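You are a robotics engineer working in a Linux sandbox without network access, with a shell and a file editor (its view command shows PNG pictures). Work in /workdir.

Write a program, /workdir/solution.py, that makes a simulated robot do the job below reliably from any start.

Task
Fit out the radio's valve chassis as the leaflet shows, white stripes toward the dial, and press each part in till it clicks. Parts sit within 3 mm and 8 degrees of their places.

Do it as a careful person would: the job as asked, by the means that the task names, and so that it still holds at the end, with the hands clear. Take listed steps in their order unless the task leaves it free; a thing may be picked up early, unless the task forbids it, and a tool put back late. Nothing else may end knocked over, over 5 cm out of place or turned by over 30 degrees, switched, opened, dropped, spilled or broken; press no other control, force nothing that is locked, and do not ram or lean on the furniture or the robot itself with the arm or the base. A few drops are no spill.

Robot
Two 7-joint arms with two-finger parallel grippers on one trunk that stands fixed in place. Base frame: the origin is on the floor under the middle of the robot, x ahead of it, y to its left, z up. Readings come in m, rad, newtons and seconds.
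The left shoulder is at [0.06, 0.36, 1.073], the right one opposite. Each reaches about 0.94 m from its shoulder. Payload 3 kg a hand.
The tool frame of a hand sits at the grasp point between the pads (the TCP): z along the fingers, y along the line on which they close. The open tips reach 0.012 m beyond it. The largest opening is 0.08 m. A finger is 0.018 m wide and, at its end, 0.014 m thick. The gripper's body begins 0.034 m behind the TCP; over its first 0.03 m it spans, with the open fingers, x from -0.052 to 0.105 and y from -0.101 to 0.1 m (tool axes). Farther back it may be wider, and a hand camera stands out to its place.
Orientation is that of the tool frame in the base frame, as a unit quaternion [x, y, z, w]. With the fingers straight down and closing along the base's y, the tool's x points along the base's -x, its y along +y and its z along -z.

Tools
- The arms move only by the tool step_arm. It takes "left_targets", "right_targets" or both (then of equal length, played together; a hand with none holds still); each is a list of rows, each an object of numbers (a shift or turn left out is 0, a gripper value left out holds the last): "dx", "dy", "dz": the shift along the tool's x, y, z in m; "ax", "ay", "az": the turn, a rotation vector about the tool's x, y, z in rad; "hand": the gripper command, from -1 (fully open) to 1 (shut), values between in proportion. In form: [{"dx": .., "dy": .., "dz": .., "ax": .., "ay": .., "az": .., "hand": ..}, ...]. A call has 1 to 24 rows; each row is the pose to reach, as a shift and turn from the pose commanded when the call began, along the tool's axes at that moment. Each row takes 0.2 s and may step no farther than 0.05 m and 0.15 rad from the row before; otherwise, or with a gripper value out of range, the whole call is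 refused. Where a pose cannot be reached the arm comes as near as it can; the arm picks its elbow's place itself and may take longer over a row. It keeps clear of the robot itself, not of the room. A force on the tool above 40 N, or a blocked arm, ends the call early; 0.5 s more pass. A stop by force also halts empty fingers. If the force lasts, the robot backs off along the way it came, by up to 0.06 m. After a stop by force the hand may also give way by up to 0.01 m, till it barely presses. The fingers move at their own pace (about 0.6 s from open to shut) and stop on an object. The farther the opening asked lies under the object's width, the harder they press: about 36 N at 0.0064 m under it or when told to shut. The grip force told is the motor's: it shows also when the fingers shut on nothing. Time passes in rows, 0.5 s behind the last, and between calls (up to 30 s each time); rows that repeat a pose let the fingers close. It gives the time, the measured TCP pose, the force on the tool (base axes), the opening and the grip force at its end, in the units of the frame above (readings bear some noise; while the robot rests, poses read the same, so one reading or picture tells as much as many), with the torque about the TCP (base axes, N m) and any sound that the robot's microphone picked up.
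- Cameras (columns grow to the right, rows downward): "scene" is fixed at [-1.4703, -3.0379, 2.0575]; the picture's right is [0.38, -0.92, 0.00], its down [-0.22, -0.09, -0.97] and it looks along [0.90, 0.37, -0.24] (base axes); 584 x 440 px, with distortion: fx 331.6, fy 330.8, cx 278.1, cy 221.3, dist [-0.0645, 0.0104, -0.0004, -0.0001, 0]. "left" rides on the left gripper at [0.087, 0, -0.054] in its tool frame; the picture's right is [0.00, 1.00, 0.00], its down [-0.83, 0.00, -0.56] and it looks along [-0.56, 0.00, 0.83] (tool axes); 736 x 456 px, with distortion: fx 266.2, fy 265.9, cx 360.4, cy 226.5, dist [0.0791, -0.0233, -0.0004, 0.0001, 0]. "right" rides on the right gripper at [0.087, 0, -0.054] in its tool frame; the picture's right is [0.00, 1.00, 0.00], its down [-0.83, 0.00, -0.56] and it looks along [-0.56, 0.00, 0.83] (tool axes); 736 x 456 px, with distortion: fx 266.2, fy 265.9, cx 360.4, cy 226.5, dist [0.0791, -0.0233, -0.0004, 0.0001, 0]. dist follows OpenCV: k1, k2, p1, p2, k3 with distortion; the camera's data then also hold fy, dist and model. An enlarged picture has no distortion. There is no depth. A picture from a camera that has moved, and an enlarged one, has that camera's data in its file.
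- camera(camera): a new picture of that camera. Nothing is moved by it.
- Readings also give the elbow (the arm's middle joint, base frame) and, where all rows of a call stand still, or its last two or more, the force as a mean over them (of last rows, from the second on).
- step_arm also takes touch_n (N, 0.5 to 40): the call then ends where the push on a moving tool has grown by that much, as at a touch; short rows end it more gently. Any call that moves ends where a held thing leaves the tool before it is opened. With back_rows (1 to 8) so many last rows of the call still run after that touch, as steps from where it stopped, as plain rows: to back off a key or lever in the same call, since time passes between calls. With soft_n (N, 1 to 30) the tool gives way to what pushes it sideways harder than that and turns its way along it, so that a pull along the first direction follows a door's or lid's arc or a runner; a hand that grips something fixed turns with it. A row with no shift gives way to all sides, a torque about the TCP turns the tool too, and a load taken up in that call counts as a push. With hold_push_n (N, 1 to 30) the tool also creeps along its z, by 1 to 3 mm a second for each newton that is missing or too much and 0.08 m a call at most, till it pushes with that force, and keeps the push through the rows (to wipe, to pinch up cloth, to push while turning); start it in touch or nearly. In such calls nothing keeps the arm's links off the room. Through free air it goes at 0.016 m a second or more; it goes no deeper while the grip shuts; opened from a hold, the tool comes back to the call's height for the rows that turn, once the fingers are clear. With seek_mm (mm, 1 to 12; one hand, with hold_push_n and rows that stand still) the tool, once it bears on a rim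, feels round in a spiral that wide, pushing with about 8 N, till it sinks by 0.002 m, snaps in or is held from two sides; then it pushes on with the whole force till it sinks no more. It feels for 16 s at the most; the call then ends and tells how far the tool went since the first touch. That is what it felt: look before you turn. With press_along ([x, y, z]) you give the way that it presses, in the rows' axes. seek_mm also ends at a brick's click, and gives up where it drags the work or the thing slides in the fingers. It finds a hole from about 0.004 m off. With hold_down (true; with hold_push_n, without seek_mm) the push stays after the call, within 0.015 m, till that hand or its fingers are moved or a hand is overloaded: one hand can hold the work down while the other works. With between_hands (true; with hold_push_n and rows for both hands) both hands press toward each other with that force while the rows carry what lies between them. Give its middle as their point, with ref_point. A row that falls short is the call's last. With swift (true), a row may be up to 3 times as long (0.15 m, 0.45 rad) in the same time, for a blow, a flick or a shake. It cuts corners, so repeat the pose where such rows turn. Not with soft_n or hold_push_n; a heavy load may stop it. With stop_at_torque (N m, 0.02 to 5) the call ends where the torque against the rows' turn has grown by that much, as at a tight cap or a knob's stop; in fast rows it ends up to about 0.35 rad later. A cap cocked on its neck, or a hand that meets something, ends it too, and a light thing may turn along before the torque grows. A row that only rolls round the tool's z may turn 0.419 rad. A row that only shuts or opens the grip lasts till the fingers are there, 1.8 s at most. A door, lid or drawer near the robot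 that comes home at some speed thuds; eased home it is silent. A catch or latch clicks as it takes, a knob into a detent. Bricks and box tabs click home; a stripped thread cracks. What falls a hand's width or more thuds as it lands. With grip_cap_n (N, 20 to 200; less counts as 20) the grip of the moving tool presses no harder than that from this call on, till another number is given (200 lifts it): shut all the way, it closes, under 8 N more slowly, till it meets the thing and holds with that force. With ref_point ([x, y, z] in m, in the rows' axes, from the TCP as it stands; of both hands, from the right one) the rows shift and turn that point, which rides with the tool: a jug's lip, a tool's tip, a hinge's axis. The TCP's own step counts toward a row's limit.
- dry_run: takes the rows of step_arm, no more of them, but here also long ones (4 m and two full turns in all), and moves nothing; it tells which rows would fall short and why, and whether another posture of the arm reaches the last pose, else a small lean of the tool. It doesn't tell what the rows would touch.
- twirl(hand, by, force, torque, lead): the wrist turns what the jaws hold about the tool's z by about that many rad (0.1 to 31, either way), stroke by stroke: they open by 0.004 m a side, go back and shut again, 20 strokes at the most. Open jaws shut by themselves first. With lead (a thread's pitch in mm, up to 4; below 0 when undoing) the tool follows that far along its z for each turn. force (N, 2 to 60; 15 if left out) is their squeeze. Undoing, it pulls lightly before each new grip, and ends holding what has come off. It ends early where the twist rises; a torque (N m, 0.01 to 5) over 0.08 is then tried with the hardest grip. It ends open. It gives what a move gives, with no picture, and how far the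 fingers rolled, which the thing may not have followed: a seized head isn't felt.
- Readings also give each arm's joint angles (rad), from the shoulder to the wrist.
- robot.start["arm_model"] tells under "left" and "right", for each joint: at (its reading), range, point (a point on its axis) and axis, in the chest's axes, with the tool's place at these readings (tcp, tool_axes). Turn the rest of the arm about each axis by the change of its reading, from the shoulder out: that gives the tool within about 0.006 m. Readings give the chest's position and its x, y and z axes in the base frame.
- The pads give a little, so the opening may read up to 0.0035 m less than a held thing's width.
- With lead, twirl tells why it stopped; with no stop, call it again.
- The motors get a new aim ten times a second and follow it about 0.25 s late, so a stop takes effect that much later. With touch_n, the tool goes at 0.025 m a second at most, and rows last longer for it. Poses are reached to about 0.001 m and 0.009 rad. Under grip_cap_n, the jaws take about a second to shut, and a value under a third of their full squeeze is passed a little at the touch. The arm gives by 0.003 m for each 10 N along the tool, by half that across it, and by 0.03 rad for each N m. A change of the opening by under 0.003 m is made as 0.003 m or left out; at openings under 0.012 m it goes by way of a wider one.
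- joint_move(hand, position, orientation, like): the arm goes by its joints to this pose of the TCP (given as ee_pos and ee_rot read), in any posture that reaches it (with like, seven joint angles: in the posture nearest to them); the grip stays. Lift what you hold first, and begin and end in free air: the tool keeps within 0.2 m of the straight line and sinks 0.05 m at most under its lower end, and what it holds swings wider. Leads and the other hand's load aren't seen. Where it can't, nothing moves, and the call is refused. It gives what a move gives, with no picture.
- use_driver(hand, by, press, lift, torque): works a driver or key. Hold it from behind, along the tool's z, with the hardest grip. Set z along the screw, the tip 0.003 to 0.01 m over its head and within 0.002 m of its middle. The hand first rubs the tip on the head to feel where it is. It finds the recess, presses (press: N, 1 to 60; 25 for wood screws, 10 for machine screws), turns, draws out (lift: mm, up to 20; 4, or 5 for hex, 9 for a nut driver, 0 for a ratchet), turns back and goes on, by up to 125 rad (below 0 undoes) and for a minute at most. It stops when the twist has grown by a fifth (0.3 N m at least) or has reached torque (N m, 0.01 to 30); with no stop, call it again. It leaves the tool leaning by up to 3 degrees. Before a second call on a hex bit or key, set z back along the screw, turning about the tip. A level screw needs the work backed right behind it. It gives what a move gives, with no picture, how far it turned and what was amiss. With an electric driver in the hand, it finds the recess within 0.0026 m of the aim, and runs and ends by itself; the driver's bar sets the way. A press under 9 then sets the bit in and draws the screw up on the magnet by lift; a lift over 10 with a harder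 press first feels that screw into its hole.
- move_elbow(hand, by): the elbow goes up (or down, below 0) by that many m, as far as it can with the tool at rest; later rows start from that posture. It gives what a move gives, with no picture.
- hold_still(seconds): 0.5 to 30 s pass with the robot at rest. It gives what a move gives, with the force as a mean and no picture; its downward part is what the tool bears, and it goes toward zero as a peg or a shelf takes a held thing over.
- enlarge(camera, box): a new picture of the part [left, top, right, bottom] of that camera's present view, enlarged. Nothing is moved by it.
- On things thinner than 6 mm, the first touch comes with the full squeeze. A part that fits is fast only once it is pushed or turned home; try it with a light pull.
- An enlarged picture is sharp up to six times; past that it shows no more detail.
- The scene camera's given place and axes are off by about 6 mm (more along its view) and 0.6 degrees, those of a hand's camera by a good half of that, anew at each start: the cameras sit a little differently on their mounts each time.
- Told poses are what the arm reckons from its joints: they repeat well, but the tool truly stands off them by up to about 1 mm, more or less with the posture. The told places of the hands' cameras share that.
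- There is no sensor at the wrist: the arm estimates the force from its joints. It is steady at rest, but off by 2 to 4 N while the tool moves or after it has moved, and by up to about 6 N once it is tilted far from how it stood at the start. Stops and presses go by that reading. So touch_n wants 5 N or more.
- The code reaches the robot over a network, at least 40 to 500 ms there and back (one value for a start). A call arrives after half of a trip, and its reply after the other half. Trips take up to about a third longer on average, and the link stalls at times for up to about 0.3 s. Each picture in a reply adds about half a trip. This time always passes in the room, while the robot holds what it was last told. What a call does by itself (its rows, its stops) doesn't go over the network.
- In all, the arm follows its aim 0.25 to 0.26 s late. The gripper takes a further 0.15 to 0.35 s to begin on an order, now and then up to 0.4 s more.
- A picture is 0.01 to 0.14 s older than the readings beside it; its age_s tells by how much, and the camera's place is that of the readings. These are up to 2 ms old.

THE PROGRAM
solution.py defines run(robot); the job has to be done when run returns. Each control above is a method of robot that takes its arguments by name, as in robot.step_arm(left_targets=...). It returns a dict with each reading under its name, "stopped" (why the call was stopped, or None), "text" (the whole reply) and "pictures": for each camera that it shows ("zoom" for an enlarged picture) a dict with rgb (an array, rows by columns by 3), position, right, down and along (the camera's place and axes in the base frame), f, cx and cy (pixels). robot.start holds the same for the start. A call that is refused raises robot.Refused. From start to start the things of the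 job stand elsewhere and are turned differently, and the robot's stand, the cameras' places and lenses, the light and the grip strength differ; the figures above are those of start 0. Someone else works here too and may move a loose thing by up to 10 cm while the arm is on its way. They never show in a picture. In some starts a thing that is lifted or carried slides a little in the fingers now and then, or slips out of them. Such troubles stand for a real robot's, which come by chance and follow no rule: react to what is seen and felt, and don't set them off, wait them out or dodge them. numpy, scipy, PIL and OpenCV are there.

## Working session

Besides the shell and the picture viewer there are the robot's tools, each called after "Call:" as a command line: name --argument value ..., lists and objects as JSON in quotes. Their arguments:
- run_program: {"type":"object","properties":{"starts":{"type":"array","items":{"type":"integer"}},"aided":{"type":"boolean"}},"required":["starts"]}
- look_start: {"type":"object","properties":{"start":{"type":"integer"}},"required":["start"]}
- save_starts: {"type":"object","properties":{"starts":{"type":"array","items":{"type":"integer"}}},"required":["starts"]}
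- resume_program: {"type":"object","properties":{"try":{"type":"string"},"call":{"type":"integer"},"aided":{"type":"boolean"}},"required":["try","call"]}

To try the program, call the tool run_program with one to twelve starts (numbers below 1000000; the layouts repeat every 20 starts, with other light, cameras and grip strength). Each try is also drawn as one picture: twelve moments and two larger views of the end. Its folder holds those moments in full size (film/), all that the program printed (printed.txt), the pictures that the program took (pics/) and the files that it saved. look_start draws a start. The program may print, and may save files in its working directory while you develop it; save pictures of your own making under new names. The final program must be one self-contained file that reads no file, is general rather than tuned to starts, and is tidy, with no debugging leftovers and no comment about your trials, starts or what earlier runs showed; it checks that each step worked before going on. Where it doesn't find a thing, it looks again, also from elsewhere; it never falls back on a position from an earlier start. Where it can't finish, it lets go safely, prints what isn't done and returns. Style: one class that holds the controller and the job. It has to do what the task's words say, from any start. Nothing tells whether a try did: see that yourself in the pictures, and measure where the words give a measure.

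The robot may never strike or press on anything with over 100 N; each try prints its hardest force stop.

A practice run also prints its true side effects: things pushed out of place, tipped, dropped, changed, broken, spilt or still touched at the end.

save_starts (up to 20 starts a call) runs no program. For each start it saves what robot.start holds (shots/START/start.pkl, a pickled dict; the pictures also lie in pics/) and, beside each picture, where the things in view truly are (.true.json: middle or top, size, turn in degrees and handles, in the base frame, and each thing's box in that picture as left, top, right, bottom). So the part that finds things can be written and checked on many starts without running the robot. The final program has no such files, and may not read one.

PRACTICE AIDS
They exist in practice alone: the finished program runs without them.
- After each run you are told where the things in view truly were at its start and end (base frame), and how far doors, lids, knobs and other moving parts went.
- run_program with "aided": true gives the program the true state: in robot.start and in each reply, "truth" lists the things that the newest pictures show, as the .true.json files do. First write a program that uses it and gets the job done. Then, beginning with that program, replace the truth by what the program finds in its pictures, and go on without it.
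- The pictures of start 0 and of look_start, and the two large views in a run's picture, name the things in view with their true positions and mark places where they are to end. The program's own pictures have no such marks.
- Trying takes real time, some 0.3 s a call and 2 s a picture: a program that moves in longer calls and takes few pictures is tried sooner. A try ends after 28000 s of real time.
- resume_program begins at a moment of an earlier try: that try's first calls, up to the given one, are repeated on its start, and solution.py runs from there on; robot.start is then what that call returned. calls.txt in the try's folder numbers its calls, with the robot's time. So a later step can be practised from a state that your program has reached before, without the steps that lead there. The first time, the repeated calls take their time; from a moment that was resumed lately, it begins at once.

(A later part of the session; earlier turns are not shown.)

Call:
run_program --starts '[0,2,3,4,5,6]' --aided true

```text
start 0: the program crashed; ended at 44 s after 35 calls; force stops 0; side effects: radio orange is still touched; picture: runs/010_start0/film.png
truly, at the start (base frame, m): valve chassis middle [0.77, 0.109, 0.79], turned -87.0 degrees; gold radio valve middle [0.675, 0.369, 0.805], turned -104.0 degrees; red radio valve middle [0.649, 0.498, 0.8], turned -59.0 degrees; grey radio valve middle [0.662, 0.434, 0.808], turned -69.0 degrees; tall clear radio valve middle [0.72, 0.513, 0.818], turned -49.0 degrees; round clear radio valve middle [0.733, 0.448, 0.806], turned -94.0 degrees; green coil middle [0.65, -0.264, 0.797], turned -72.0 degrees; orange coil middle [0.667, -0.133, 0.797], turned -117.0 degrees; blue capacitor middle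 [0.739, -0.142, 0.806], turned -82.0 degrees; white fuse plug middle [0.658, -0.198, 0.78], turned -97.0 degrees; screening can middle [0.809, -0.178, 0.798], turned -97.0 degrees; screening can middle [0.799, -0.257, 0.798], turned -97.0 degrees; coil board middle [0.731, -0.208, 0.756], turned -97.0 degrees; valve board middle [0.733, 0.448, 0.756], turned -79.0 degrees
truly, at the end (base frame, m): valve chassis middle [0.77, 0.109, 0.79], turned -87.0 degrees; gold radio valve middle [0.675, 0.369, 0.805], turned -104.0 degrees; red radio valve middle [0.649, 0.498, 0.8], turned -59.0 degrees; grey radio valve middle [0.662, 0.434, 0.808], turned -69.0 degrees; tall clear radio valve middle [0.72, 0.513, 0.818], turned -49.0 degrees; round clear radio valve middle [0.733, 0.448, 0.806], turned -94.0 degrees; green coil middle [0.65, -0.264, 0.797], turned -72.0 degrees; orange coil middle [0.81, 0.248, 0.849], turned -87.0 degrees; blue capacitor middle [0.739, -0.142, 0.806], turned -82.0 degrees; white fuse plug middle [0.658, -0.198, 0.78], turned -97.0 degrees; screening can middle [0.809, -0.178, 0.798], turned -97.0 degrees; screening can middle [0.799, -0.257, 0.798], turned -97.0 degrees; valve board middle [0.733, 0.448, 0.756], turned -79.0 degrees; radio leaflet middle [1.093, 0.199, 0.873], turned -94.0 degrees; coil board middle [0.731, -0.208, 0.756], turned -97.0 degrees; front cover middle [0.843, 0.248, 0.444], turned -90.0 degrees
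82  0.455] -90.0 0 t 32.9
   MOVED green [ 0.65  -0.264  0.797] [0.798 0.058 0.466] -90.0 0 t 32.9
   MOVED red [ 0.838 -0.182  0.455] [0.649 0.498 0.8  ] -59.0 0 t 32.9
   MOVED green [0.798 0.058 0.466] [ 0.65  -0.264  0.797] -72.0 0 t 32.9
   MOVED red [0.649 0.498 0.8  ] [ 0.838 -0.182  0.455] -90.0 0 t 32.9
   MOVED green [ 0.65  -0.264  0.797] [0.798 0.058 0.466] -90.0 0 t 32.9
orange left plan 16 105 53 30 0 stop False [ 0.6  0.9  0.   1.5 -0.5  0.2  0.7] elbow [0.3002, 0.1833, 1.207]
   MOVED red [ 0.838 -0.182  0.455] [0.649 0.498 0.8  ] -59.0 0 t 34.6
   MOVED green [0.798 0.058 0.466] [ 0.65  -0.264  0.797] -72.0 0 t 34.6
   MOVED red [0.649 0.498 0.8  ] [ 0.838 -0.182  0.455] -90.0 0 t 34.6
   MOVED green [ 0.65  -0.264  0.797] [0.798 0.058 0.466] -90.0 0 t 34.6
   grip 0.029 35.9
   MOVED red [ 0.838 -0.182  0.455] [0.649 0.498 0.8  ] -59.0 0 t 36.0
   MOVED green [0.798 0.058 0.466] [ 0.65  -0.264  0.797] -72.0 0 t 36.0
   MOVED red [0.649 0.498 0.8  ] [ 0.838 -0.182  0.455] -90.0 0 t 36.0
   MOVED green [ 0.65  -0.264  0.797] [0.798 0.058 0.466] -90.0 0 t 36.0
   MOVED red [ 0.838 -0.182  0.455] [0.649 0.498 0.8  ] -59.0 0 t 37.8
   MOVED green [0.798 0.058 0.466] [ 0.65  -0.264  0.797] -72.0 0 t 37.8
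   rel [-0.7  1.8 -0.7] -0.0
   rel [-0.5  0.9 -0.6] -0.8 0.029
Traceback (most recent call last):
  File "solution.py", line 179, in run
    try: j.job()
         ~~~~~^^
  File "solution.py", line 165, in job
    hole=(s.W['orange'][0].copy(),0.);s.carry('orange','left',S('orange'),True);s.park('left')
                                      ~~~~~~~^^^^^^^^^^^^^^^^^^^^^^^^^^^^^^^^^^
  File "solution.py", line 138, in carry
    s.move(h,g+UP*(above+.02),R,step=.025);s.fine(h,g+UP*above,R)
                                           ~~~~~~^^^^^^^^^^^^^^^^
  File "solution.py", line 95, in fine
    s.move(h,p,R,step=.015,rest=1);p1,R1=s.pose(h)
    ~~~~~~^^^^^^^^^^^^^^^^^^^^^^^^
  File "solution.py", line 91, in move
    r=s.call('step_arm',**{h+'_targets':rows},**kw)
  File "solution.py", line 83, in call
    s.eat(r);return r
    ~~~~~^^^
  File "solution.py", line 71, in eat
    k=[k for k in PROF if k in nm][0];s.W[k]=(np.r_[c[:2],t['foot_top_z'][0]+.016],y)
      ~~~~~~~~~~~~~~~~~~~~~~~~~~~~^^^
IndexError: list index out of range

start 2: the program crashed; ended at 55 s after 35 calls; force stops 0; side effects: radio orange is still touched; picture: runs/010_start2/film.png
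truly, at the start (base frame, m): valve chassis middle [0.795, 0.121, 0.79], turned -94.0 degrees; gold radio valve middle [0.686, 0.383, 0.805], turned -109.0 degrees; red radio valve middle [0.672, 0.514, 0.8], turned -64.0 degrees; grey radio valve middle [0.679, 0.449, 0.808], turned -74.0 degrees; tall clear radio valve middle [0.745, 0.522, 0.818], turned -54.0 degrees; round clear radio valve middle [0.751, 0.456, 0.806], turned -99.0 degrees; green coil middle [0.687, -0.285, 0.797], turned -63.0 degrees; orange coil middle [0.681, -0.153, 0.797], turned -108.0 degrees; blue capacitor middle [0.754, -0.15, 0.806], turned -73.0 degrees; white fuse plug middle [0.684, -0.219, 0.78], turned -88.0 degrees; screening can middle [0.829, -0.173, 0.798], turned -88.0 degrees; screening can middle [0.832, -0.253, 0.798], turned -88.0 degrees; valve board middle [0.751, 0.456, 0.756], turned -84.0 degrees; coil board middle [0.757, -0.216, 0.756], turned -88.0 degrees
truly, at the end (base frame, m): valve chassis middle [0.795, 0.121, 0.79], turned -94.0 degrees; gold radio valve middle [0.686, 0.383, 0.805], turned -109.0 degrees; red radio valve middle [0.672, 0.514, 0.8], turned -64.0 degrees; grey radio valve middle [0.679, 0.449, 0.808], turned -74.0 degrees; tall clear radio valve middle [0.745, 0.522, 0.818], turned -54.0 degrees; round clear radio valve middle [0.751, 0.456, 0.806], turned -99.0 degrees; green coil middle [0.687, -0.285, 0.797], turned -63.0 degrees; orange coil middle [0.852, 0.252, 0.85], turned -94.0 degrees; blue capacitor middle [0.754, -0.15, 0.806], turned -73.0 degrees; white fuse plug middle [0.684, -0.219, 0.78], turned -88.0 degrees; screening can middle [0.829, -0.173, 0.798], turned -88.0 degrees; screening can middle [0.832, -0.253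, 0.798], turned -88.0 degrees; valve board middle [0.751, 0.456, 0.756], turned -84.0 degrees; radio leaflet middle [1.063, 0.073, 0.873], turned -101.0 degrees; coil board middle [0.757, -0.216, 0.756], turned -88.0 degrees; front cover middle [0.843, 0.248, 0.444], turned -90.0 degrees
   MOVED red [0.672 0.514 0.8  ] [ 0.838 -0.182  0.455] -90.0 0 t 40.1
   MOVED green [ 0.687 -0.285  0.797] [0.798 0.058 0.466] -90.0 0 t 40.1
   MOVED red [ 0.838 -0.182  0.455] [0.672 0.514 0.8  ] -64.0 0 t 40.1
   MOVED green [0.798 0.058 0.466] [ 0.687 -0.285  0.797] -63.0 0 t 40.1
   MOVED red [0.672 0.514 0.8  ] [ 0.838 -0.182  0.455] -90.0 0 t 40.1
   MOVED green [ 0.687 -0.285  0.797] [0.798 0.058 0.466] -90.0 0 t 40.1
orange left plan 16 78 53 30 0 stop False [ 0.7  1.  -0.   1.4 -0.5  0.3  0.8] elbow [0.2949, 0.163, 1.1859]
   MOVED red [ 0.838 -0.182  0.455] [0.672 0.514 0.8  ] -64.0 0 t 42.6
   MOVED green [0.798 0.058 0.466] [ 0.687 -0.285  0.797] -63.0 0 t 42.6
   MOVED red [0.672 0.514 0.8  ] [ 0.838 -0.182  0.455] -90.0 0 t 42.6
   MOVED green [ 0.687 -0.285  0.797] [0.798 0.058 0.466] -90.0 0 t 42.6
   grip 0.0288 36.2
   MOVED red [ 0.838 -0.182  0.455] [0.672 0.514 0.8  ] -64.0 0 t 44.2
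   MOVED green [0.798 0.058 0.466] [ 0.687 -0.285  0.797] -63.0 0 t 44.2
   MOVED red [0.672 0.514 0.8  ] [ 0.838 -0.182  0.455] -90.0 0 t 44.2
   MOVED red [ 0.838 -0.182  0.455] [0.672 0.514 0.8  ] -64.0 0 t 46.3
   rel [0.5 0.3 0.9] -0.1
   rel [-0.   1.9  0.1] 0.1 0.0288
Traceback (most recent call last):
  File "solution.py", line 179, in run
    try: j.job()
         ~~~~~^^
  File "solution.py", line 165, in job
    hole=(s.W['orange'][0].copy(),0.);s.carry('orange','left',S('orange'),True);s.park('left')
                                      ~~~~~~~^^^^^^^^^^^^^^^^^^^^^^^^^^^^^^^^^^
  File "solution.py", line 138, in carry
    s.move(h,g+UP*(above+.02),R,step=.025);s.fine(h,g+UP*above,R)
                                           ~~~~~~^^^^^^^^^^^^^^^^
  File "solution.py", line 95, in fine
    s.move(h,p,R,step=.015,rest=1);p1,R1=s.pose(h)
    ~~~~~~^^^^^^^^^^^^^^^^^^^^^^^^
  File "solution.py", line 91, in move
    r=s.call('step_arm',**{h+'_targets':rows},**kw)
  File "solution.py", line 83, in call
    s.eat(r);return r
    ~~~~~^^^
  File "solution.py", line 71, in eat
    k=[k for k in PROF if k in nm][0];s.W[k]=(np.r_[c[:2],t['foot_top_z'][0]+.016],y)
      ~~~~~~~~~~~~~~~~~~~~~~~~~~~~^^^
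IndexError: list index out of range

start 3: the program crashed; ended at 13 s after 9 calls; force stops 0; side effects: none; picture: runs/010_start3/film.png
truly, at the start (base frame, m): valve chassis middle [0.792, 0.111, 0.79], turned -95.0 degrees; gold radio valve middle [0.702, 0.379, 0.805], turned -123.0 degrees; red radio valve middle [0.72, 0.51, 0.8], turned -78.0 degrees; grey radio valve middle [0.711, 0.444, 0.808], turned -88.0 degrees; tall clear radio valve middle [0.792, 0.5, 0.818], turned -68.0 degrees; round clear radio valve middle [0.783, 0.434, 0.806], turned -113.0 degrees; green coil middle [0.654, -0.278, 0.797], turned -68.0 degrees; orange coil middle [0.661, -0.146, 0.797], turned -113.0 degrees; blue capacitor middle [0.734, -0.15, 0.806], turned -78.0 degrees; white fuse plug middle [0.657, -0.212, 0.78], turned -93.0 degrees; screening can middle [0.806, -0.18, 0.798], turned -93.0 degrees; screening can middle [0.802, -0.26, 0.798], turned -93.0 degrees; coil board middle [0.73, -0.216, 0.756], turned -93.0 degrees; valve board middle [0.783, 0.434, 0.756], turned -98.0 degrees
truly, at the end (base frame, m): valve chassis middle [0.792, 0.111, 0.79], turned -95.0 degrees; gold radio valve middle [0.702, 0.379, 0.805], turned -123.0 degrees; red radio valve middle [0.72, 0.51, 0.8], turned -78.0 degrees; grey radio valve middle [0.711, 0.444, 0.808], turned -88.0 degrees; tall clear radio valve middle [0.792, 0.5, 0.818], turned -68.0 degrees; round clear radio valve middle [0.783, 0.434, 0.806], turned -113.0 degrees; green coil middle [0.654, -0.278, 0.797], turned -68.0 degrees; orange coil middle [0.661, -0.146, 0.797], turned -113.0 degrees; blue capacitor middle [0.734, -0.15, 0.806], turned -78.0 degrees; screening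 can middle [0.806, -0.18, 0.798], turned -93.0 degrees; screening can middle [0.802, -0.26, 0.798], turned -93.0 degrees; coil board middle [0.73, -0.216, 0.756], turned -93.0 degrees; valve board middle [0.783, 0.434, 0.756], turned -98.0 degrees; book mailer front wall middle [0.805, 0.148, 0.571], turned to 0.0 degrees (shut 90.0, open 0.0)
truly, parts that move: book mailer front wall turns from 90 (shut) to 0 (open) degrees: 0 at the start, 0 to 0 on the way, 0 at the end
Traceback (most recent call last):
  File "solution.py", line 179, in run
    try: j.job()
         ~~~~~^^
  File "solution.py", line 160, in job
    s.move(h,np.array(p),ori(y,t),rest=1)
    ~~~~~~^^^^^^^^^^^^^^^^^^^^^^^^^^^^^^^
  File "solution.py", line 91, in move
    r=s.call('step_arm',**{h+'_targets':rows},**kw)
  File "solution.py", line 83, in call
    s.eat(r);return r
    ~~~~~^^^
  File "solution.py", line 60, in eat
    nm=t['name'];y=(t['yaw']+90+180)%360-180;c=np.array(t['centre'])
                    ~^^^^^^^
KeyError: 'yaw'

start 4: the program crashed; ended at 13 s after 9 calls; force stops 0; side effects: none; picture: runs/010_start4/film.png
truly, at the start (base frame, m): valve chassis middle [0.766, 0.131, 0.79], turned -91.0 degrees; gold radio valve middle [0.705, 0.384, 0.805], turned -109.0 degrees; red radio valve middle [0.69, 0.515, 0.8], turned -64.0 degrees; grey radio valve middle [0.698, 0.45, 0.808], turned -74.0 degrees; tall clear radio valve middle [0.763, 0.523, 0.818], turned -54.0 degrees; round clear radio valve middle [0.77, 0.458, 0.806], turned -99.0 degrees; green coil middle [0.656, -0.264, 0.797], turned -71.0 degrees; orange coil middle [0.67, -0.132, 0.797], turned -116.0 degrees; blue capacitor middle [0.743, -0.14, 0.806], turned -81.0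 degrees; white fuse plug middle [0.663, -0.198, 0.78], turned -96.0 degrees; screening can middle [0.813, -0.174, 0.798], turned -96.0 degrees; screening can middle [0.805, -0.254, 0.798], turned -96.0 degrees; coil board middle [0.736, -0.206, 0.756], turned -96.0 degrees; valve board middle [0.77, 0.458, 0.756], turned -84.0 degrees
truly, at the end (base frame, m): valve chassis middle [0.766, 0.131, 0.79], turned -91.0 degrees; gold radio valve middle [0.705, 0.384, 0.805], turned -109.0 degrees; red radio valve middle [0.69, 0.515, 0.8], turned -64.0 degrees; grey radio valve middle [0.698, 0.45, 0.808], turned -74.0 degrees; tall clear radio valve middle [0.763, 0.523, 0.818], turned -54.0 degrees; round clear radio valve middle [0.77, 0.458, 0.806], turned -99.0 degrees; green coil middle [0.656, -0.264, 0.797], turned -71.0 degrees; orange coil middle [0.67, -0.132, 0.797], turned -116.0 degrees; blue capacitor middle [0.743, -0.14, 0.806], turned -81.0 degrees; white fuse plug middle [0.663, -0.198, 0.78], turned -96.0 degrees; screening can middle [0.813, -0.174, 0.798], turned -96.0 degrees; screening can middle [0.805, -0.254, 0.798], turned -96.0 degrees; coil board middle [0.736, -0.206, 0.756], turned -96.0 degrees; valve board middle [0.77, 0.458, 0.756], turned -84.0 degrees; book mailer front wall middle [0.805, 0.148, 0.571], turned to 0.0 degrees (shut 90.0, open 0.0)
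truly, parts that move: book mailer front wall turns from 90 (shut) to 0 (open) degrees: 0 at the start, 0 to 0 on the way, 0 at the end
Traceback (most recent call last):
  File "solution.py", line 179, in run
    try: j.job()
         ~~~~~^^
  File "solution.py", line 160, in job
    s.move(h,np.array(p),ori(y,t),rest=1)
    ~~~~~~^^^^^^^^^^^^^^^^^^^^^^^^^^^^^^^
  File "solution.py", line 91, in move
    r=s.call('step_arm',**{h+'_targets':rows},**kw)
  File "solution.py", line 83, in call
    s.eat(r);return r
    ~~~~~^^^
  File "solution.py", line 60, in eat
    nm=t['name'];y=(t['yaw']+90+180)%360-180;c=np.array(t['centre'])
                    ~^^^^^^^
KeyError: 'yaw'

start 5: the program crashed; ended at 42 s after 35 calls; force stops 0; side effects: radio orange is still touched; picture: runs/010_start5/film.png
truly, at the start (base frame, m): valve chassis middle [0.778, 0.126, 0.79], turned -93.0 degrees; gold radio valve middle [0.698, 0.37, 0.805], turned -115.0 degrees; red radio valve middle [0.699, 0.502, 0.8], turned -70.0 degrees; grey radio valve middle [0.699, 0.436, 0.808], turned -80.0 degrees; tall clear radio valve middle [0.772, 0.501, 0.818], turned -60.0 degrees; round clear radio valve middle [0.772, 0.435, 0.806], turned -105.0 degrees; green coil middle [0.667, -0.262, 0.797], turned -66.0 degrees; orange coil middle [0.669, -0.13, 0.797], turned -111.0 degrees; blue capacitor middle [0.742, -0.131, 0.806], turned -76.0 degrees; white fuse plug middle [0.668, -0.196, 0.78], turned -91.0 degrees; screening can middle [0.815, -0.158, 0.798], turned -91.0 degrees; screening can middle [0.814, -0.238, 0.798], turned -91.0 degrees; coil board middle [0.741, -0.197, 0.756], turned -91.0 degrees
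truly, at the end (base frame, m): valve chassis middle [0.778, 0.126, 0.79], turned -93.0 degrees; gold radio valve middle [0.698, 0.37, 0.805], turned -115.0 degrees; red radio valve middle [0.699, 0.502, 0.8], turned -70.0 degrees; grey radio valve middle [0.699, 0.436, 0.808], turned -80.0 degrees; tall clear radio valve middle [0.772, 0.501, 0.818], turned -60.0 degrees; round clear radio valve middle [0.772, 0.435, 0.806], turned -105.0 degrees; green coil middle [0.667, -0.262, 0.797], turned -66.0 degrees; orange coil middle [0.833, 0.258, 0.849], turned -92.0 degrees; blue capacitor middle [0.742, -0.131, 0.806], turned -76.0 degrees; white fuse plug middle [0.668, -0.196, 0.78], turned -91.0 degrees; screening can middle [0.815, -0.158, 0.798], turned -91.0 degrees; screening can middle [0.814, -0.238, 0.798], turned -91.0 degrees; valve board middle [0.772, 0.435, 0.756], turned -90.0 degrees; radio leaflet middle [1.106, 0.104, 0.873], turned -88.0 degrees; coil board middle [0.741, -0.197, 0.756], turned -91.0 degrees; front cover middle [0.843, 0.248, 0.444], turned -90.0 degrees
82  0.455] -90.0 0 t 30.2
   MOVED green [ 0.667 -0.262  0.797] [0.798 0.058 0.466] -90.0 0 t 30.2
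   MOVED red [ 0.838 -0.182  0.455] [0.699 0.502 0.8  ] -70.0 0 t 30.2
   MOVED green [0.798 0.058 0.466] [ 0.667 -0.262  0.797] -66.0 0 t 30.2
   MOVED red [0.699 0.502 0.8  ] [ 0.838 -0.182  0.455] -90.0 0 t 30.2
   MOVED green [ 0.667 -0.262  0.797] [0.798 0.058 0.466] -90.0 0 t 30.2
orange left plan 16 103 53 30 0 stop False [ 0.7  0.9 -0.   1.5 -0.5  0.2  0.8] elbow [0.2919, 0.1731, 1.208]
   MOVED red [ 0.838 -0.182  0.455] [0.699 0.502 0.8  ] -70.0 0 t 31.8
   MOVED green [0.798 0.058 0.466] [ 0.667 -0.262  0.797] -66.0 0 t 31.8
   MOVED red [0.699 0.502 0.8  ] [ 0.838 -0.182  0.455] -90.0 0 t 31.8
   MOVED green [ 0.667 -0.262  0.797] [0.798 0.058 0.466] -90.0 0 t 31.8
   grip 0.0288 36.6
   MOVED red [ 0.838 -0.182  0.455] [0.699 0.502 0.8  ] -70.0 0 t 33.2
   MOVED green [0.798 0.058 0.466] [ 0.667 -0.262  0.797] -66.0 0 t 33.2
   MOVED red [0.699 0.502 0.8  ] [ 0.838 -0.182  0.455] -90.0 0 t 33.2
   MOVED green [ 0.667 -0.262  0.797] [0.798 0.058 0.466] -90.0 0 t 33.2
   MOVED red [ 0.838 -0.182  0.455] [0.699 0.502 0.8  ] -70.0 0 t 35.0
   MOVED green [0.798 0.058 0.466] [ 0.667 -0.262  0.797] -66.0 0 t 35.0
   rel [-0.9 -1.3 -1.1] 0.9
   rel [ 0.3 -0.2 -1.3] 0.9 0.0288
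Traceback (most recent call last):
  File "solution.py", line 179, in run
    try: j.job()
         ~~~~~^^
  File "solution.py", line 165, in job
    hole=(s.W['orange'][0].copy(),0.);s.carry('orange','left',S('orange'),True);s.park('left')
                                      ~~~~~~~^^^^^^^^^^^^^^^^^^^^^^^^^^^^^^^^^^
  File "solution.py", line 138, in carry
    s.move(h,g+UP*(above+.02),R,step=.025);s.fine(h,g+UP*above,R)
                                           ~~~~~~^^^^^^^^^^^^^^^^
  File "solution.py", line 95, in fine
    s.move(h,p,R,step=.015,rest=1);p1,R1=s.pose(h)
    ~~~~~~^^^^^^^^^^^^^^^^^^^^^^^^
  File "solution.py", line 91, in move
    r=s.call('step_arm',**{h+'_targets':rows},**kw)
  File "solution.py", line 83, in call
    s.eat(r);return r
    ~~~~~^^^
  File "solution.py", line 71, in eat
    k=[k for k in PROF if k in nm][0];s.W[k]=(np.r_[c[:2],t['foot_top_z'][0]+.016],y)
      ~~~~~~~~~~~~~~~~~~~~~~~~~~~~^^^
IndexError: list index out of range

start 6: the program ran to its end; ended at 641 s after 391 calls; force stops 0; side effects: none; picture: runs/010_start6/film.png
truly, at the start (base frame, m): valve chassis middle [0.776, 0.115, 0.79], turned -89.0 degrees; gold radio valve middle [0.679, 0.383, 0.805], turned -121.0 degrees; red radio valve middle [0.692, 0.514, 0.8], turned -76.0 degrees; grey radio valve middle [0.686, 0.448, 0.808], turned -86.0 degrees; tall clear radio valve middle [0.765, 0.507, 0.818], turned -66.0 degrees; round clear radio valve middle [0.758, 0.441, 0.806], turned -111.0 degrees; green coil middle [0.667, -0.27, 0.797], turned -70.0 degrees; orange coil middle [0.678, -0.138, 0.797], turned -115.0 degrees; blue capacitor middle [0.751, -0.144, 0.806], turned -80.0 degrees; white fuse plug middle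 [0.673, -0.204, 0.78], turned -95.0 degrees; screening can middle [0.822, -0.177, 0.798], turned -95.0 degrees; screening can middle [0.816, -0.256, 0.798], turned -95.0 degrees; coil board middle [0.745, -0.21, 0.756], turned -95.0 degrees; valve board middle [0.758, 0.441, 0.756], turned -96.0 degrees
truly, at the end (base frame, m): valve chassis middle [0.776, 0.115, 0.79], turned -89.0 degrees; gold radio valve middle [0.739, 0.182, 0.837], turned -89.0 degrees; red radio valve middle [0.74, 0.114, 0.832], turned -89.0 degrees; grey radio valve middle [0.741, 0.046, 0.84], turned -89.0 degrees; tall clear radio valve middle [0.823, 0.183, 0.85], turned -89.0 degrees; round clear radio valve middle [0.827, 0.118, 0.854], turned -88.0 degrees; green coil middle [0.738, 0.25, 0.829], turned -89.0 degrees; orange coil middle [0.822, 0.251, 0.829], turned -88.0 degrees; blue capacitor middle [0.825, 0.047, 0.838], turned -89.0 degrees; white fuse plug middle [0.741, -0.022, 0.812], turned -89.0 degrees; screening can middle [0.822, 0.251, 0.831], turned -89.0 degrees; screening can middle [0.738, 0.25, 0.831], turned -89.0 degrees; valve board middle [0.758, 0.441, 0.756], turned -96.0 degrees; coil board middle [0.745, -0.21, 0.756], turned -95.0 degrees
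.8  5. ] [ 4.7  1.1 27.   3. ] t 409.3
   press 28 13.0 [0.8, -0.1, 1.5]
   press 34 12.1 [-1.5, -0.3, 3.5]
   end [ 3.   2.2 16. ] 1.0 [-0.1  1.   0.7  1.  -0.6  1.2 -0.2] t 418.5
tall left plan 15 62 92 30 50 stop False [ 0.6  0.9 -0.8  1.7  0.2  0.6  1.2] elbow [0.337, 0.259, 1.2139]
   grip 0.0357 29.8
   SLID tall [23.4 -0.  40.1  1. ] [24.1  0.2 44.5  2. ] t 437.9
   rel [ 0.7  1.4 -5.6] -0.0
   rel [ 0.7  0.8 -6.2] 0.0 0.0333
   in 0 0 0.6 [-0.2, 0.5, 0.1]
   > heard: snap t 453.7
   press 22 -1.1 [-3.0, -3.2, 3.0]
   end [ 0.2 -0.8  0. ] 0.0 [ 0.8  0.9 -0.8  1.3  0.1  0.9  1.2] t 459.4
fuse right plan 11 119 23 30 0 stop False [ 0.6  0.7 -0.4  2.1 -0.3 -0.1  0.8] elbow [0.2889, -0.23, 1.266]
   grip 0.034 30.0
   SLID fuse [ 7.6 -0.2 13.   1. ] [17.7 -0.5 32.4  0. ] t 479.6
   rel [  0.8  -0.6 -21.6] -0.1
   rel [  0.8  -1.1 -21.5] 0.0 0.0326
   > stopped in row 4 (right hand): the held thing left the tool; the commanded pose is now the measured one t 487.2
   SLID fuse [17.7 -0.2 31.9  0. ] [20.6 -1.2 39.2  6. ] t 488.7
   SLID fuse [18.9 -2.1 40.   6. ] [21.1 -1.2 40.5  6. ] t 491.3
   SLID fuse [21.1 -1.2 40.5  6. ] [18.3 -1.9 33.5  4. ] t 494.2
   in 0 0 12.7 [-1.2, -1.6, 3.0]
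   SLID fuse [18.3 -1.9 33.5  4. ] [19.6 -2.3 32.3  1. ] t 497.7
   press 22 5.3 [0.3, -1.7, 4.0]
   > heard: snap t 501.3
   press 28 1.3 [1.0, -2.1, 5.0]
   end [-1.4 -0.4  0. ] 0.0 [ 0.7  0.6 -0.3  1.7 -0.2  0.4  0.7] t 507.5
grey left plan 13 107 75 30 30 stop False [ 0.4  0.6 -0.5  2.2 -0.2 -0.   0.8] elbow [0.2931, 0.3099, 1.297]
   grip 0.0333 29.9
   rel [ 0.   0.2 -0.5] 0.8
   rel [ 0.   0.4 -0.4] 0.3 0.0333
   in 0 0 1.4 [-0.2, 1.5, 2.7]
   > heard: snap t 545.4
   press 22 0.1 [-0.9, 2.3, 3.7]
   end [-0.2 -0.4  0. ] 0.0 [ 0.9  0.7 -0.5  1.6 -0.3  0.7  1.3] t 550.5
red left plan 11 158 49 25 -30 stop False [-0.6  0.6  0.4  2.1  0.3  0.1 -0.9] elbow [0.283, 0.474, 1.282]
   grip 0.0326 29.4
   rel [ 0.1 -0.2  1.1] 0.3
   rel [ 0.3 -0.8  0.5] -0.1 0.0326
   in 0 0 0.9 [-0.3, -3.0, 4.1]
   > heard: snap t 587.2
   press 22 -0.5 [-1.7, 0.7, 2.3]
   end [-0.  -0.4  0. ] 0.0 [ 0.1  0.5  0.3  1.8 -0.1  0.4 -0.1] t 592.5
gold left plan 11 120 56 5 -50 stop False [-0.8  0.8  0.8  1.9 -0.7  0.7 -1.1] elbow [0.284, 0.5071, 1.2599]
   grip 0.035 30.2
   rel [ 0.5  0.2 -0.5] 0.2
   rel [-0.6 -0.2 -1.3] -0.4 0.035
   in 0 0 2.4 [-1.5, -1.0, 1.6]
   > heard: snap t 627.3
   press 22 0.7 [-3.5, 0.9, 1.9]
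   end [ 0.2 -0.4  0. ] 0.0 [-0.4  0.7  0.8  1.6 -0.5  1.  -0.3] t 633.2
```

```bash
cd /workdir; grep -v "^   MOVED" runs/010_start6/printed.txt | cut -c1-130 | grep -v "^   press\|heard: snap" | head -105; grep MOVED runs/010_start6/printed.txt | head
```

```text
orange left plan 16 93 53 30 0 stop False [ 0.6  0.9  0.1  1.5 -0.6  0.3  0.7] elbow [0.305, 0.183, 1.1969]
   grip 0.0289 30.6
   rel [-0.2  0.5  0. ] 0.8
   rel [0.8 0.6 0.4] 0.2 0.0289
   in 0 0 1.5 [0.4, -1.7, 3.2]
   end [ 0.4 -0.8  0. ] 1.0 [ 0.1  0.6  0.1  1.7 -0.3  0.4  0.4] t 69.7
green right plan 14 222 53 30 0 stop False [-0.2  0.6  0.3  2.3  0.3 -0.2 -0.6] elbow [0.298, -0.371, 1.296]
   grip 0.0289 30.1
   rel [-0.4 -0.8  0. ] -0.2
   rel [ 0.3 -0.2  0.4] 0.0 0.0289
   in 0 0 -0.5 [-0.4, -1.2, 1.5]
   end [0.2 0.3 0. ] 0.0 [ 0.4  0.3 -0.1  2.1 -0.6  0.3  1. ] t 107.0
can0 right plan 11 50 78 30 -50 stop False [ 0.9  1.2 -0.9  1.2  0.4  0.8  1.2] elbow [0.311, -0.158, 1.1239]
   grip 0.053 29.7
   rel [-0.3 -0.1 -0.6] 1.0
   rel [-0.7  0.9 -0.7] 1.1 0.053
   in 0 0 1.3 [0.4, -3.3, 1.4]
   end [-1.  0.  0.] 1.0 [ 1.6  0.8 -1.1  1.7  0.2  0.9  1.4] t 143.6
green left plan 14 81 53 30 0 stop False [ 0.9  1.  -0.2  1.4 -0.3  0.4  1. ] elbow [0.268, 0.1381, 1.1909]
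   grip 0.0289 30.0
   rel [-0.2 -0.3  0.5] 0.3
   rel [ 0.1  0.9 -0.4] 0.2 0.0289
   in 0 0 1.6 [-0.1, -1.4, 1.5]
   end [ 0.4 -0.4  0. ] 0.0 [ 0.3  0.4 -0.2  2.  -0.1  0.2  0.3] t 191.0
can0 left plan 11 120 78 30 -30 stop False [ 0.6  0.7 -0.1  2.  -0.7 -0.1  0.7] elbow [0.282, 0.2259, 1.272]
   grip 0.053 30.2
   rel [-0.4  0.5  1. ] -0.2
   rel [-0.7  0.5 -0.2] -0.0 0.053
   in 0 0 0.0 [1.6, -0.5, 3.6]
   end [ 0.4 -0.8 -1. ] 0.0 [-0.3  0.6  0.5  1.7 -0.1  0.4 -0.4] t 238.9
can1 right plan 11 124 78 30 0 stop False [ 0.3  0.8 -0.2  1.7 -0.   0.1  0.4] elbow [0.3401, -0.286, 1.223]
   grip 0.0537 30.2
   rel [-0.9 -0.1 -0.2] 0.3
   rel [-1.3  0.1 -0.8] 0.0 0.0537
   in 0 0 -0.4 [0.1, -1.0, 1.7]
   end [1. 0. 0.] 0.0 [ 0.9  0.3 -0.3  2.  -0.5  0.4  1. ] t 280.6
can1 left plan 11 206 78 30 0 stop False [ 0.9  0.7 -0.4  2.  -0.7  0.1  1.3] elbow [0.244, 0.1769, 1.272]
   grip 0.0537 30.0
   rel [0.2 0.2 0.4] -0.0
   rel [ 1.5 -0.3  1. ] 0.1 0.0537
   in 0 0 1.0 [0.4, -1.9, 2.5]
   end [ 0.4 -0.4 -1. ] 0.0 [ 0.3  0.4 -0.2  2.  -0.1  0.2  0.3] t 331.8
blue left plan 16 34 70 30 -30 stop False [ 0.7  1.1 -0.1  1.1 -0.2  0.5  0.5] elbow [0.3091, 0.1591, 1.139]
   grip 0.0347 30.1
   rel [-0.4 -0.3 -0.1] 0.1
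   rel [ 0.   1.3 -0.8] -0.2 0.0347
   in 0 0 4.8 [1.3, -0.9, 2.5]
   end [-0.2 -0.8  0. ] 0.0 [ 0.3  0.8  0.1  1.4 -0.   0.5 -0.1] t 370.3
round left plan 10 37 60 10 -40 stop False [-0.8  1.   0.8  1.6 -0.6  0.8 -0.9] elbow [0.307, 0.5251, 1.208]
   grip 0.0439 30.4
   SLID round [ 5.3  0.1 26.3  0. ] [ 3.9  0.7 27.6  3. ] t 390.1
   rel [ 1.3 -0.1 -2.9] 1.9
   SLID round [ 3.9  0.7 27.6  3. ] [ 2.2  2.1 27.4  7. ] t 394.0
   rel [ 3.3 -1.1 -4.4] 3.4 0.0435
   in 0 0 13.8 [-0.7, -0.5, 2.4]
   SLID round [ 3.2  2.  26.8  5. ] [ 4.7  1.1 27.   3. ] t 409.3
   end [ 3.   2.2 16. ] 1.0 [-0.1  1.   0.7  1.  -0.6  1.2 -0.2] t 418.5
tall left plan 15 62 92 30 50 stop False [ 0.6  0.9 -0.8  1.7  0.2  0.6  1.2] elbow [0.337, 0.259, 1.2139]
   grip 0.0357 29.8
   SLID tall [23.4 -0.  40.1  1. ] [24.1  0.2 44.5  2. ] t 437.9
   rel [ 0.7  1.4 -5.6] -0.0
   rel [ 0.7  0.8 -6.2] 0.0 0.0333
   in 0 0 0.6 [-0.2, 0.5, 0.1]
   end [ 0.2 -0.8  0. ] 0.0 [ 0.8  0.9 -0.8  1.3  0.1  0.9  1.2] t 459.4
fuse right plan 11 119 23 30 0 stop False [ 0.6  0.7 -0.4  2.1 -0.3 -0.1  0.8] elbow [0.2889, -0.23, 1.266]
   grip 0.034 30.0
   SLID fuse [ 7.6 -0.2 13.   1. ] [17.7 -0.5 32.4  0. ] t 479.6
   rel [  0.8  -0.6 -21.6] -0.1
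   rel [  0.8  -1.1 -21.5] 0.0 0.0326
   > stopped in row 4 (right hand): the held thing left the tool; the commanded pose is now the measured one t 487.2
   SLID fuse [17.7 -0.2 31.9  0. ] [20.6 -1.2 39.2  6. ] t 488.7
   SLID fuse [18.9 -2.1 40.   6. ] [21.1 -1.2 40.5  6. ] t 491.3
   SLID fuse [21.1 -1.2 40.5  6. ] [18.3 -1.9 33.5  4. ] t 494.2
   in 0 0 12.7 [-1.2, -1.6, 3.0]
   SLID fuse [18.3 -1.9 33.5  4. ] [19.6 -2.3 32.3  1. ] t 497.7
   end [-1.4 -0.4  0. ] 0.0 [ 0.7  0.6 -0.3  1.7 -0.2  0.4  0.7] t 507.5
grey left plan 13 107 75 30 30 stop False [ 0.4  0.6 -0.5  2.2 -0.2 -0.   0.8] elbow [0.2931, 0.3099, 1.297]
   grip 0.0333 29.9
   rel [ 0.   0.2 -0.5] 0.8
   rel [ 0.   0.4 -0.4] 0.3 0.0333
   in 0 0 1.4 [-0.2, 1.5, 2.7]
   end [-0.2 -0.4  0. ] 0.0 [ 0.9  0.7 -0.5  1.6 -0.3  0.7  1.3] t 550.5
red left plan 11 158 49 25 -30 stop False [-0.6  0.6  0.4  2.1  0.3  0.1 -0.9] elbow [0.283, 0.474, 1.282]
   grip 0.0326 29.4
   rel [ 0.1 -0.2  1.1] 0.3
   rel [ 0.3 -0.8  0.5] -0.1 0.0326
   in 0 0 0.9 [-0.3, -3.0, 4.1]
   end [-0.  -0.4  0. ] 0.0 [ 0.1  0.5  0.3  1.8 -0.1  0.4 -0.1] t 592.5
gold left plan 11 120 56 5 -50 stop False [-0.8  0.8  0.8  1.9 -0.7  0.7 -1.1] elbow [0.284, 0.5071, 1.2599]
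   grip 0.035 30.2
   rel [ 0.5  0.2 -0.5] 0.2
   rel [-0.6 -0.2 -1.3] -0.4 0.035
   in 0 0 2.4 [-1.5, -1.0, 1.6]
   end [ 0.2 -0.4  0. ] 0.0 [-0.4  0.7  0.8  1.6 -0.5  1.  -0.3] t 633.2
```

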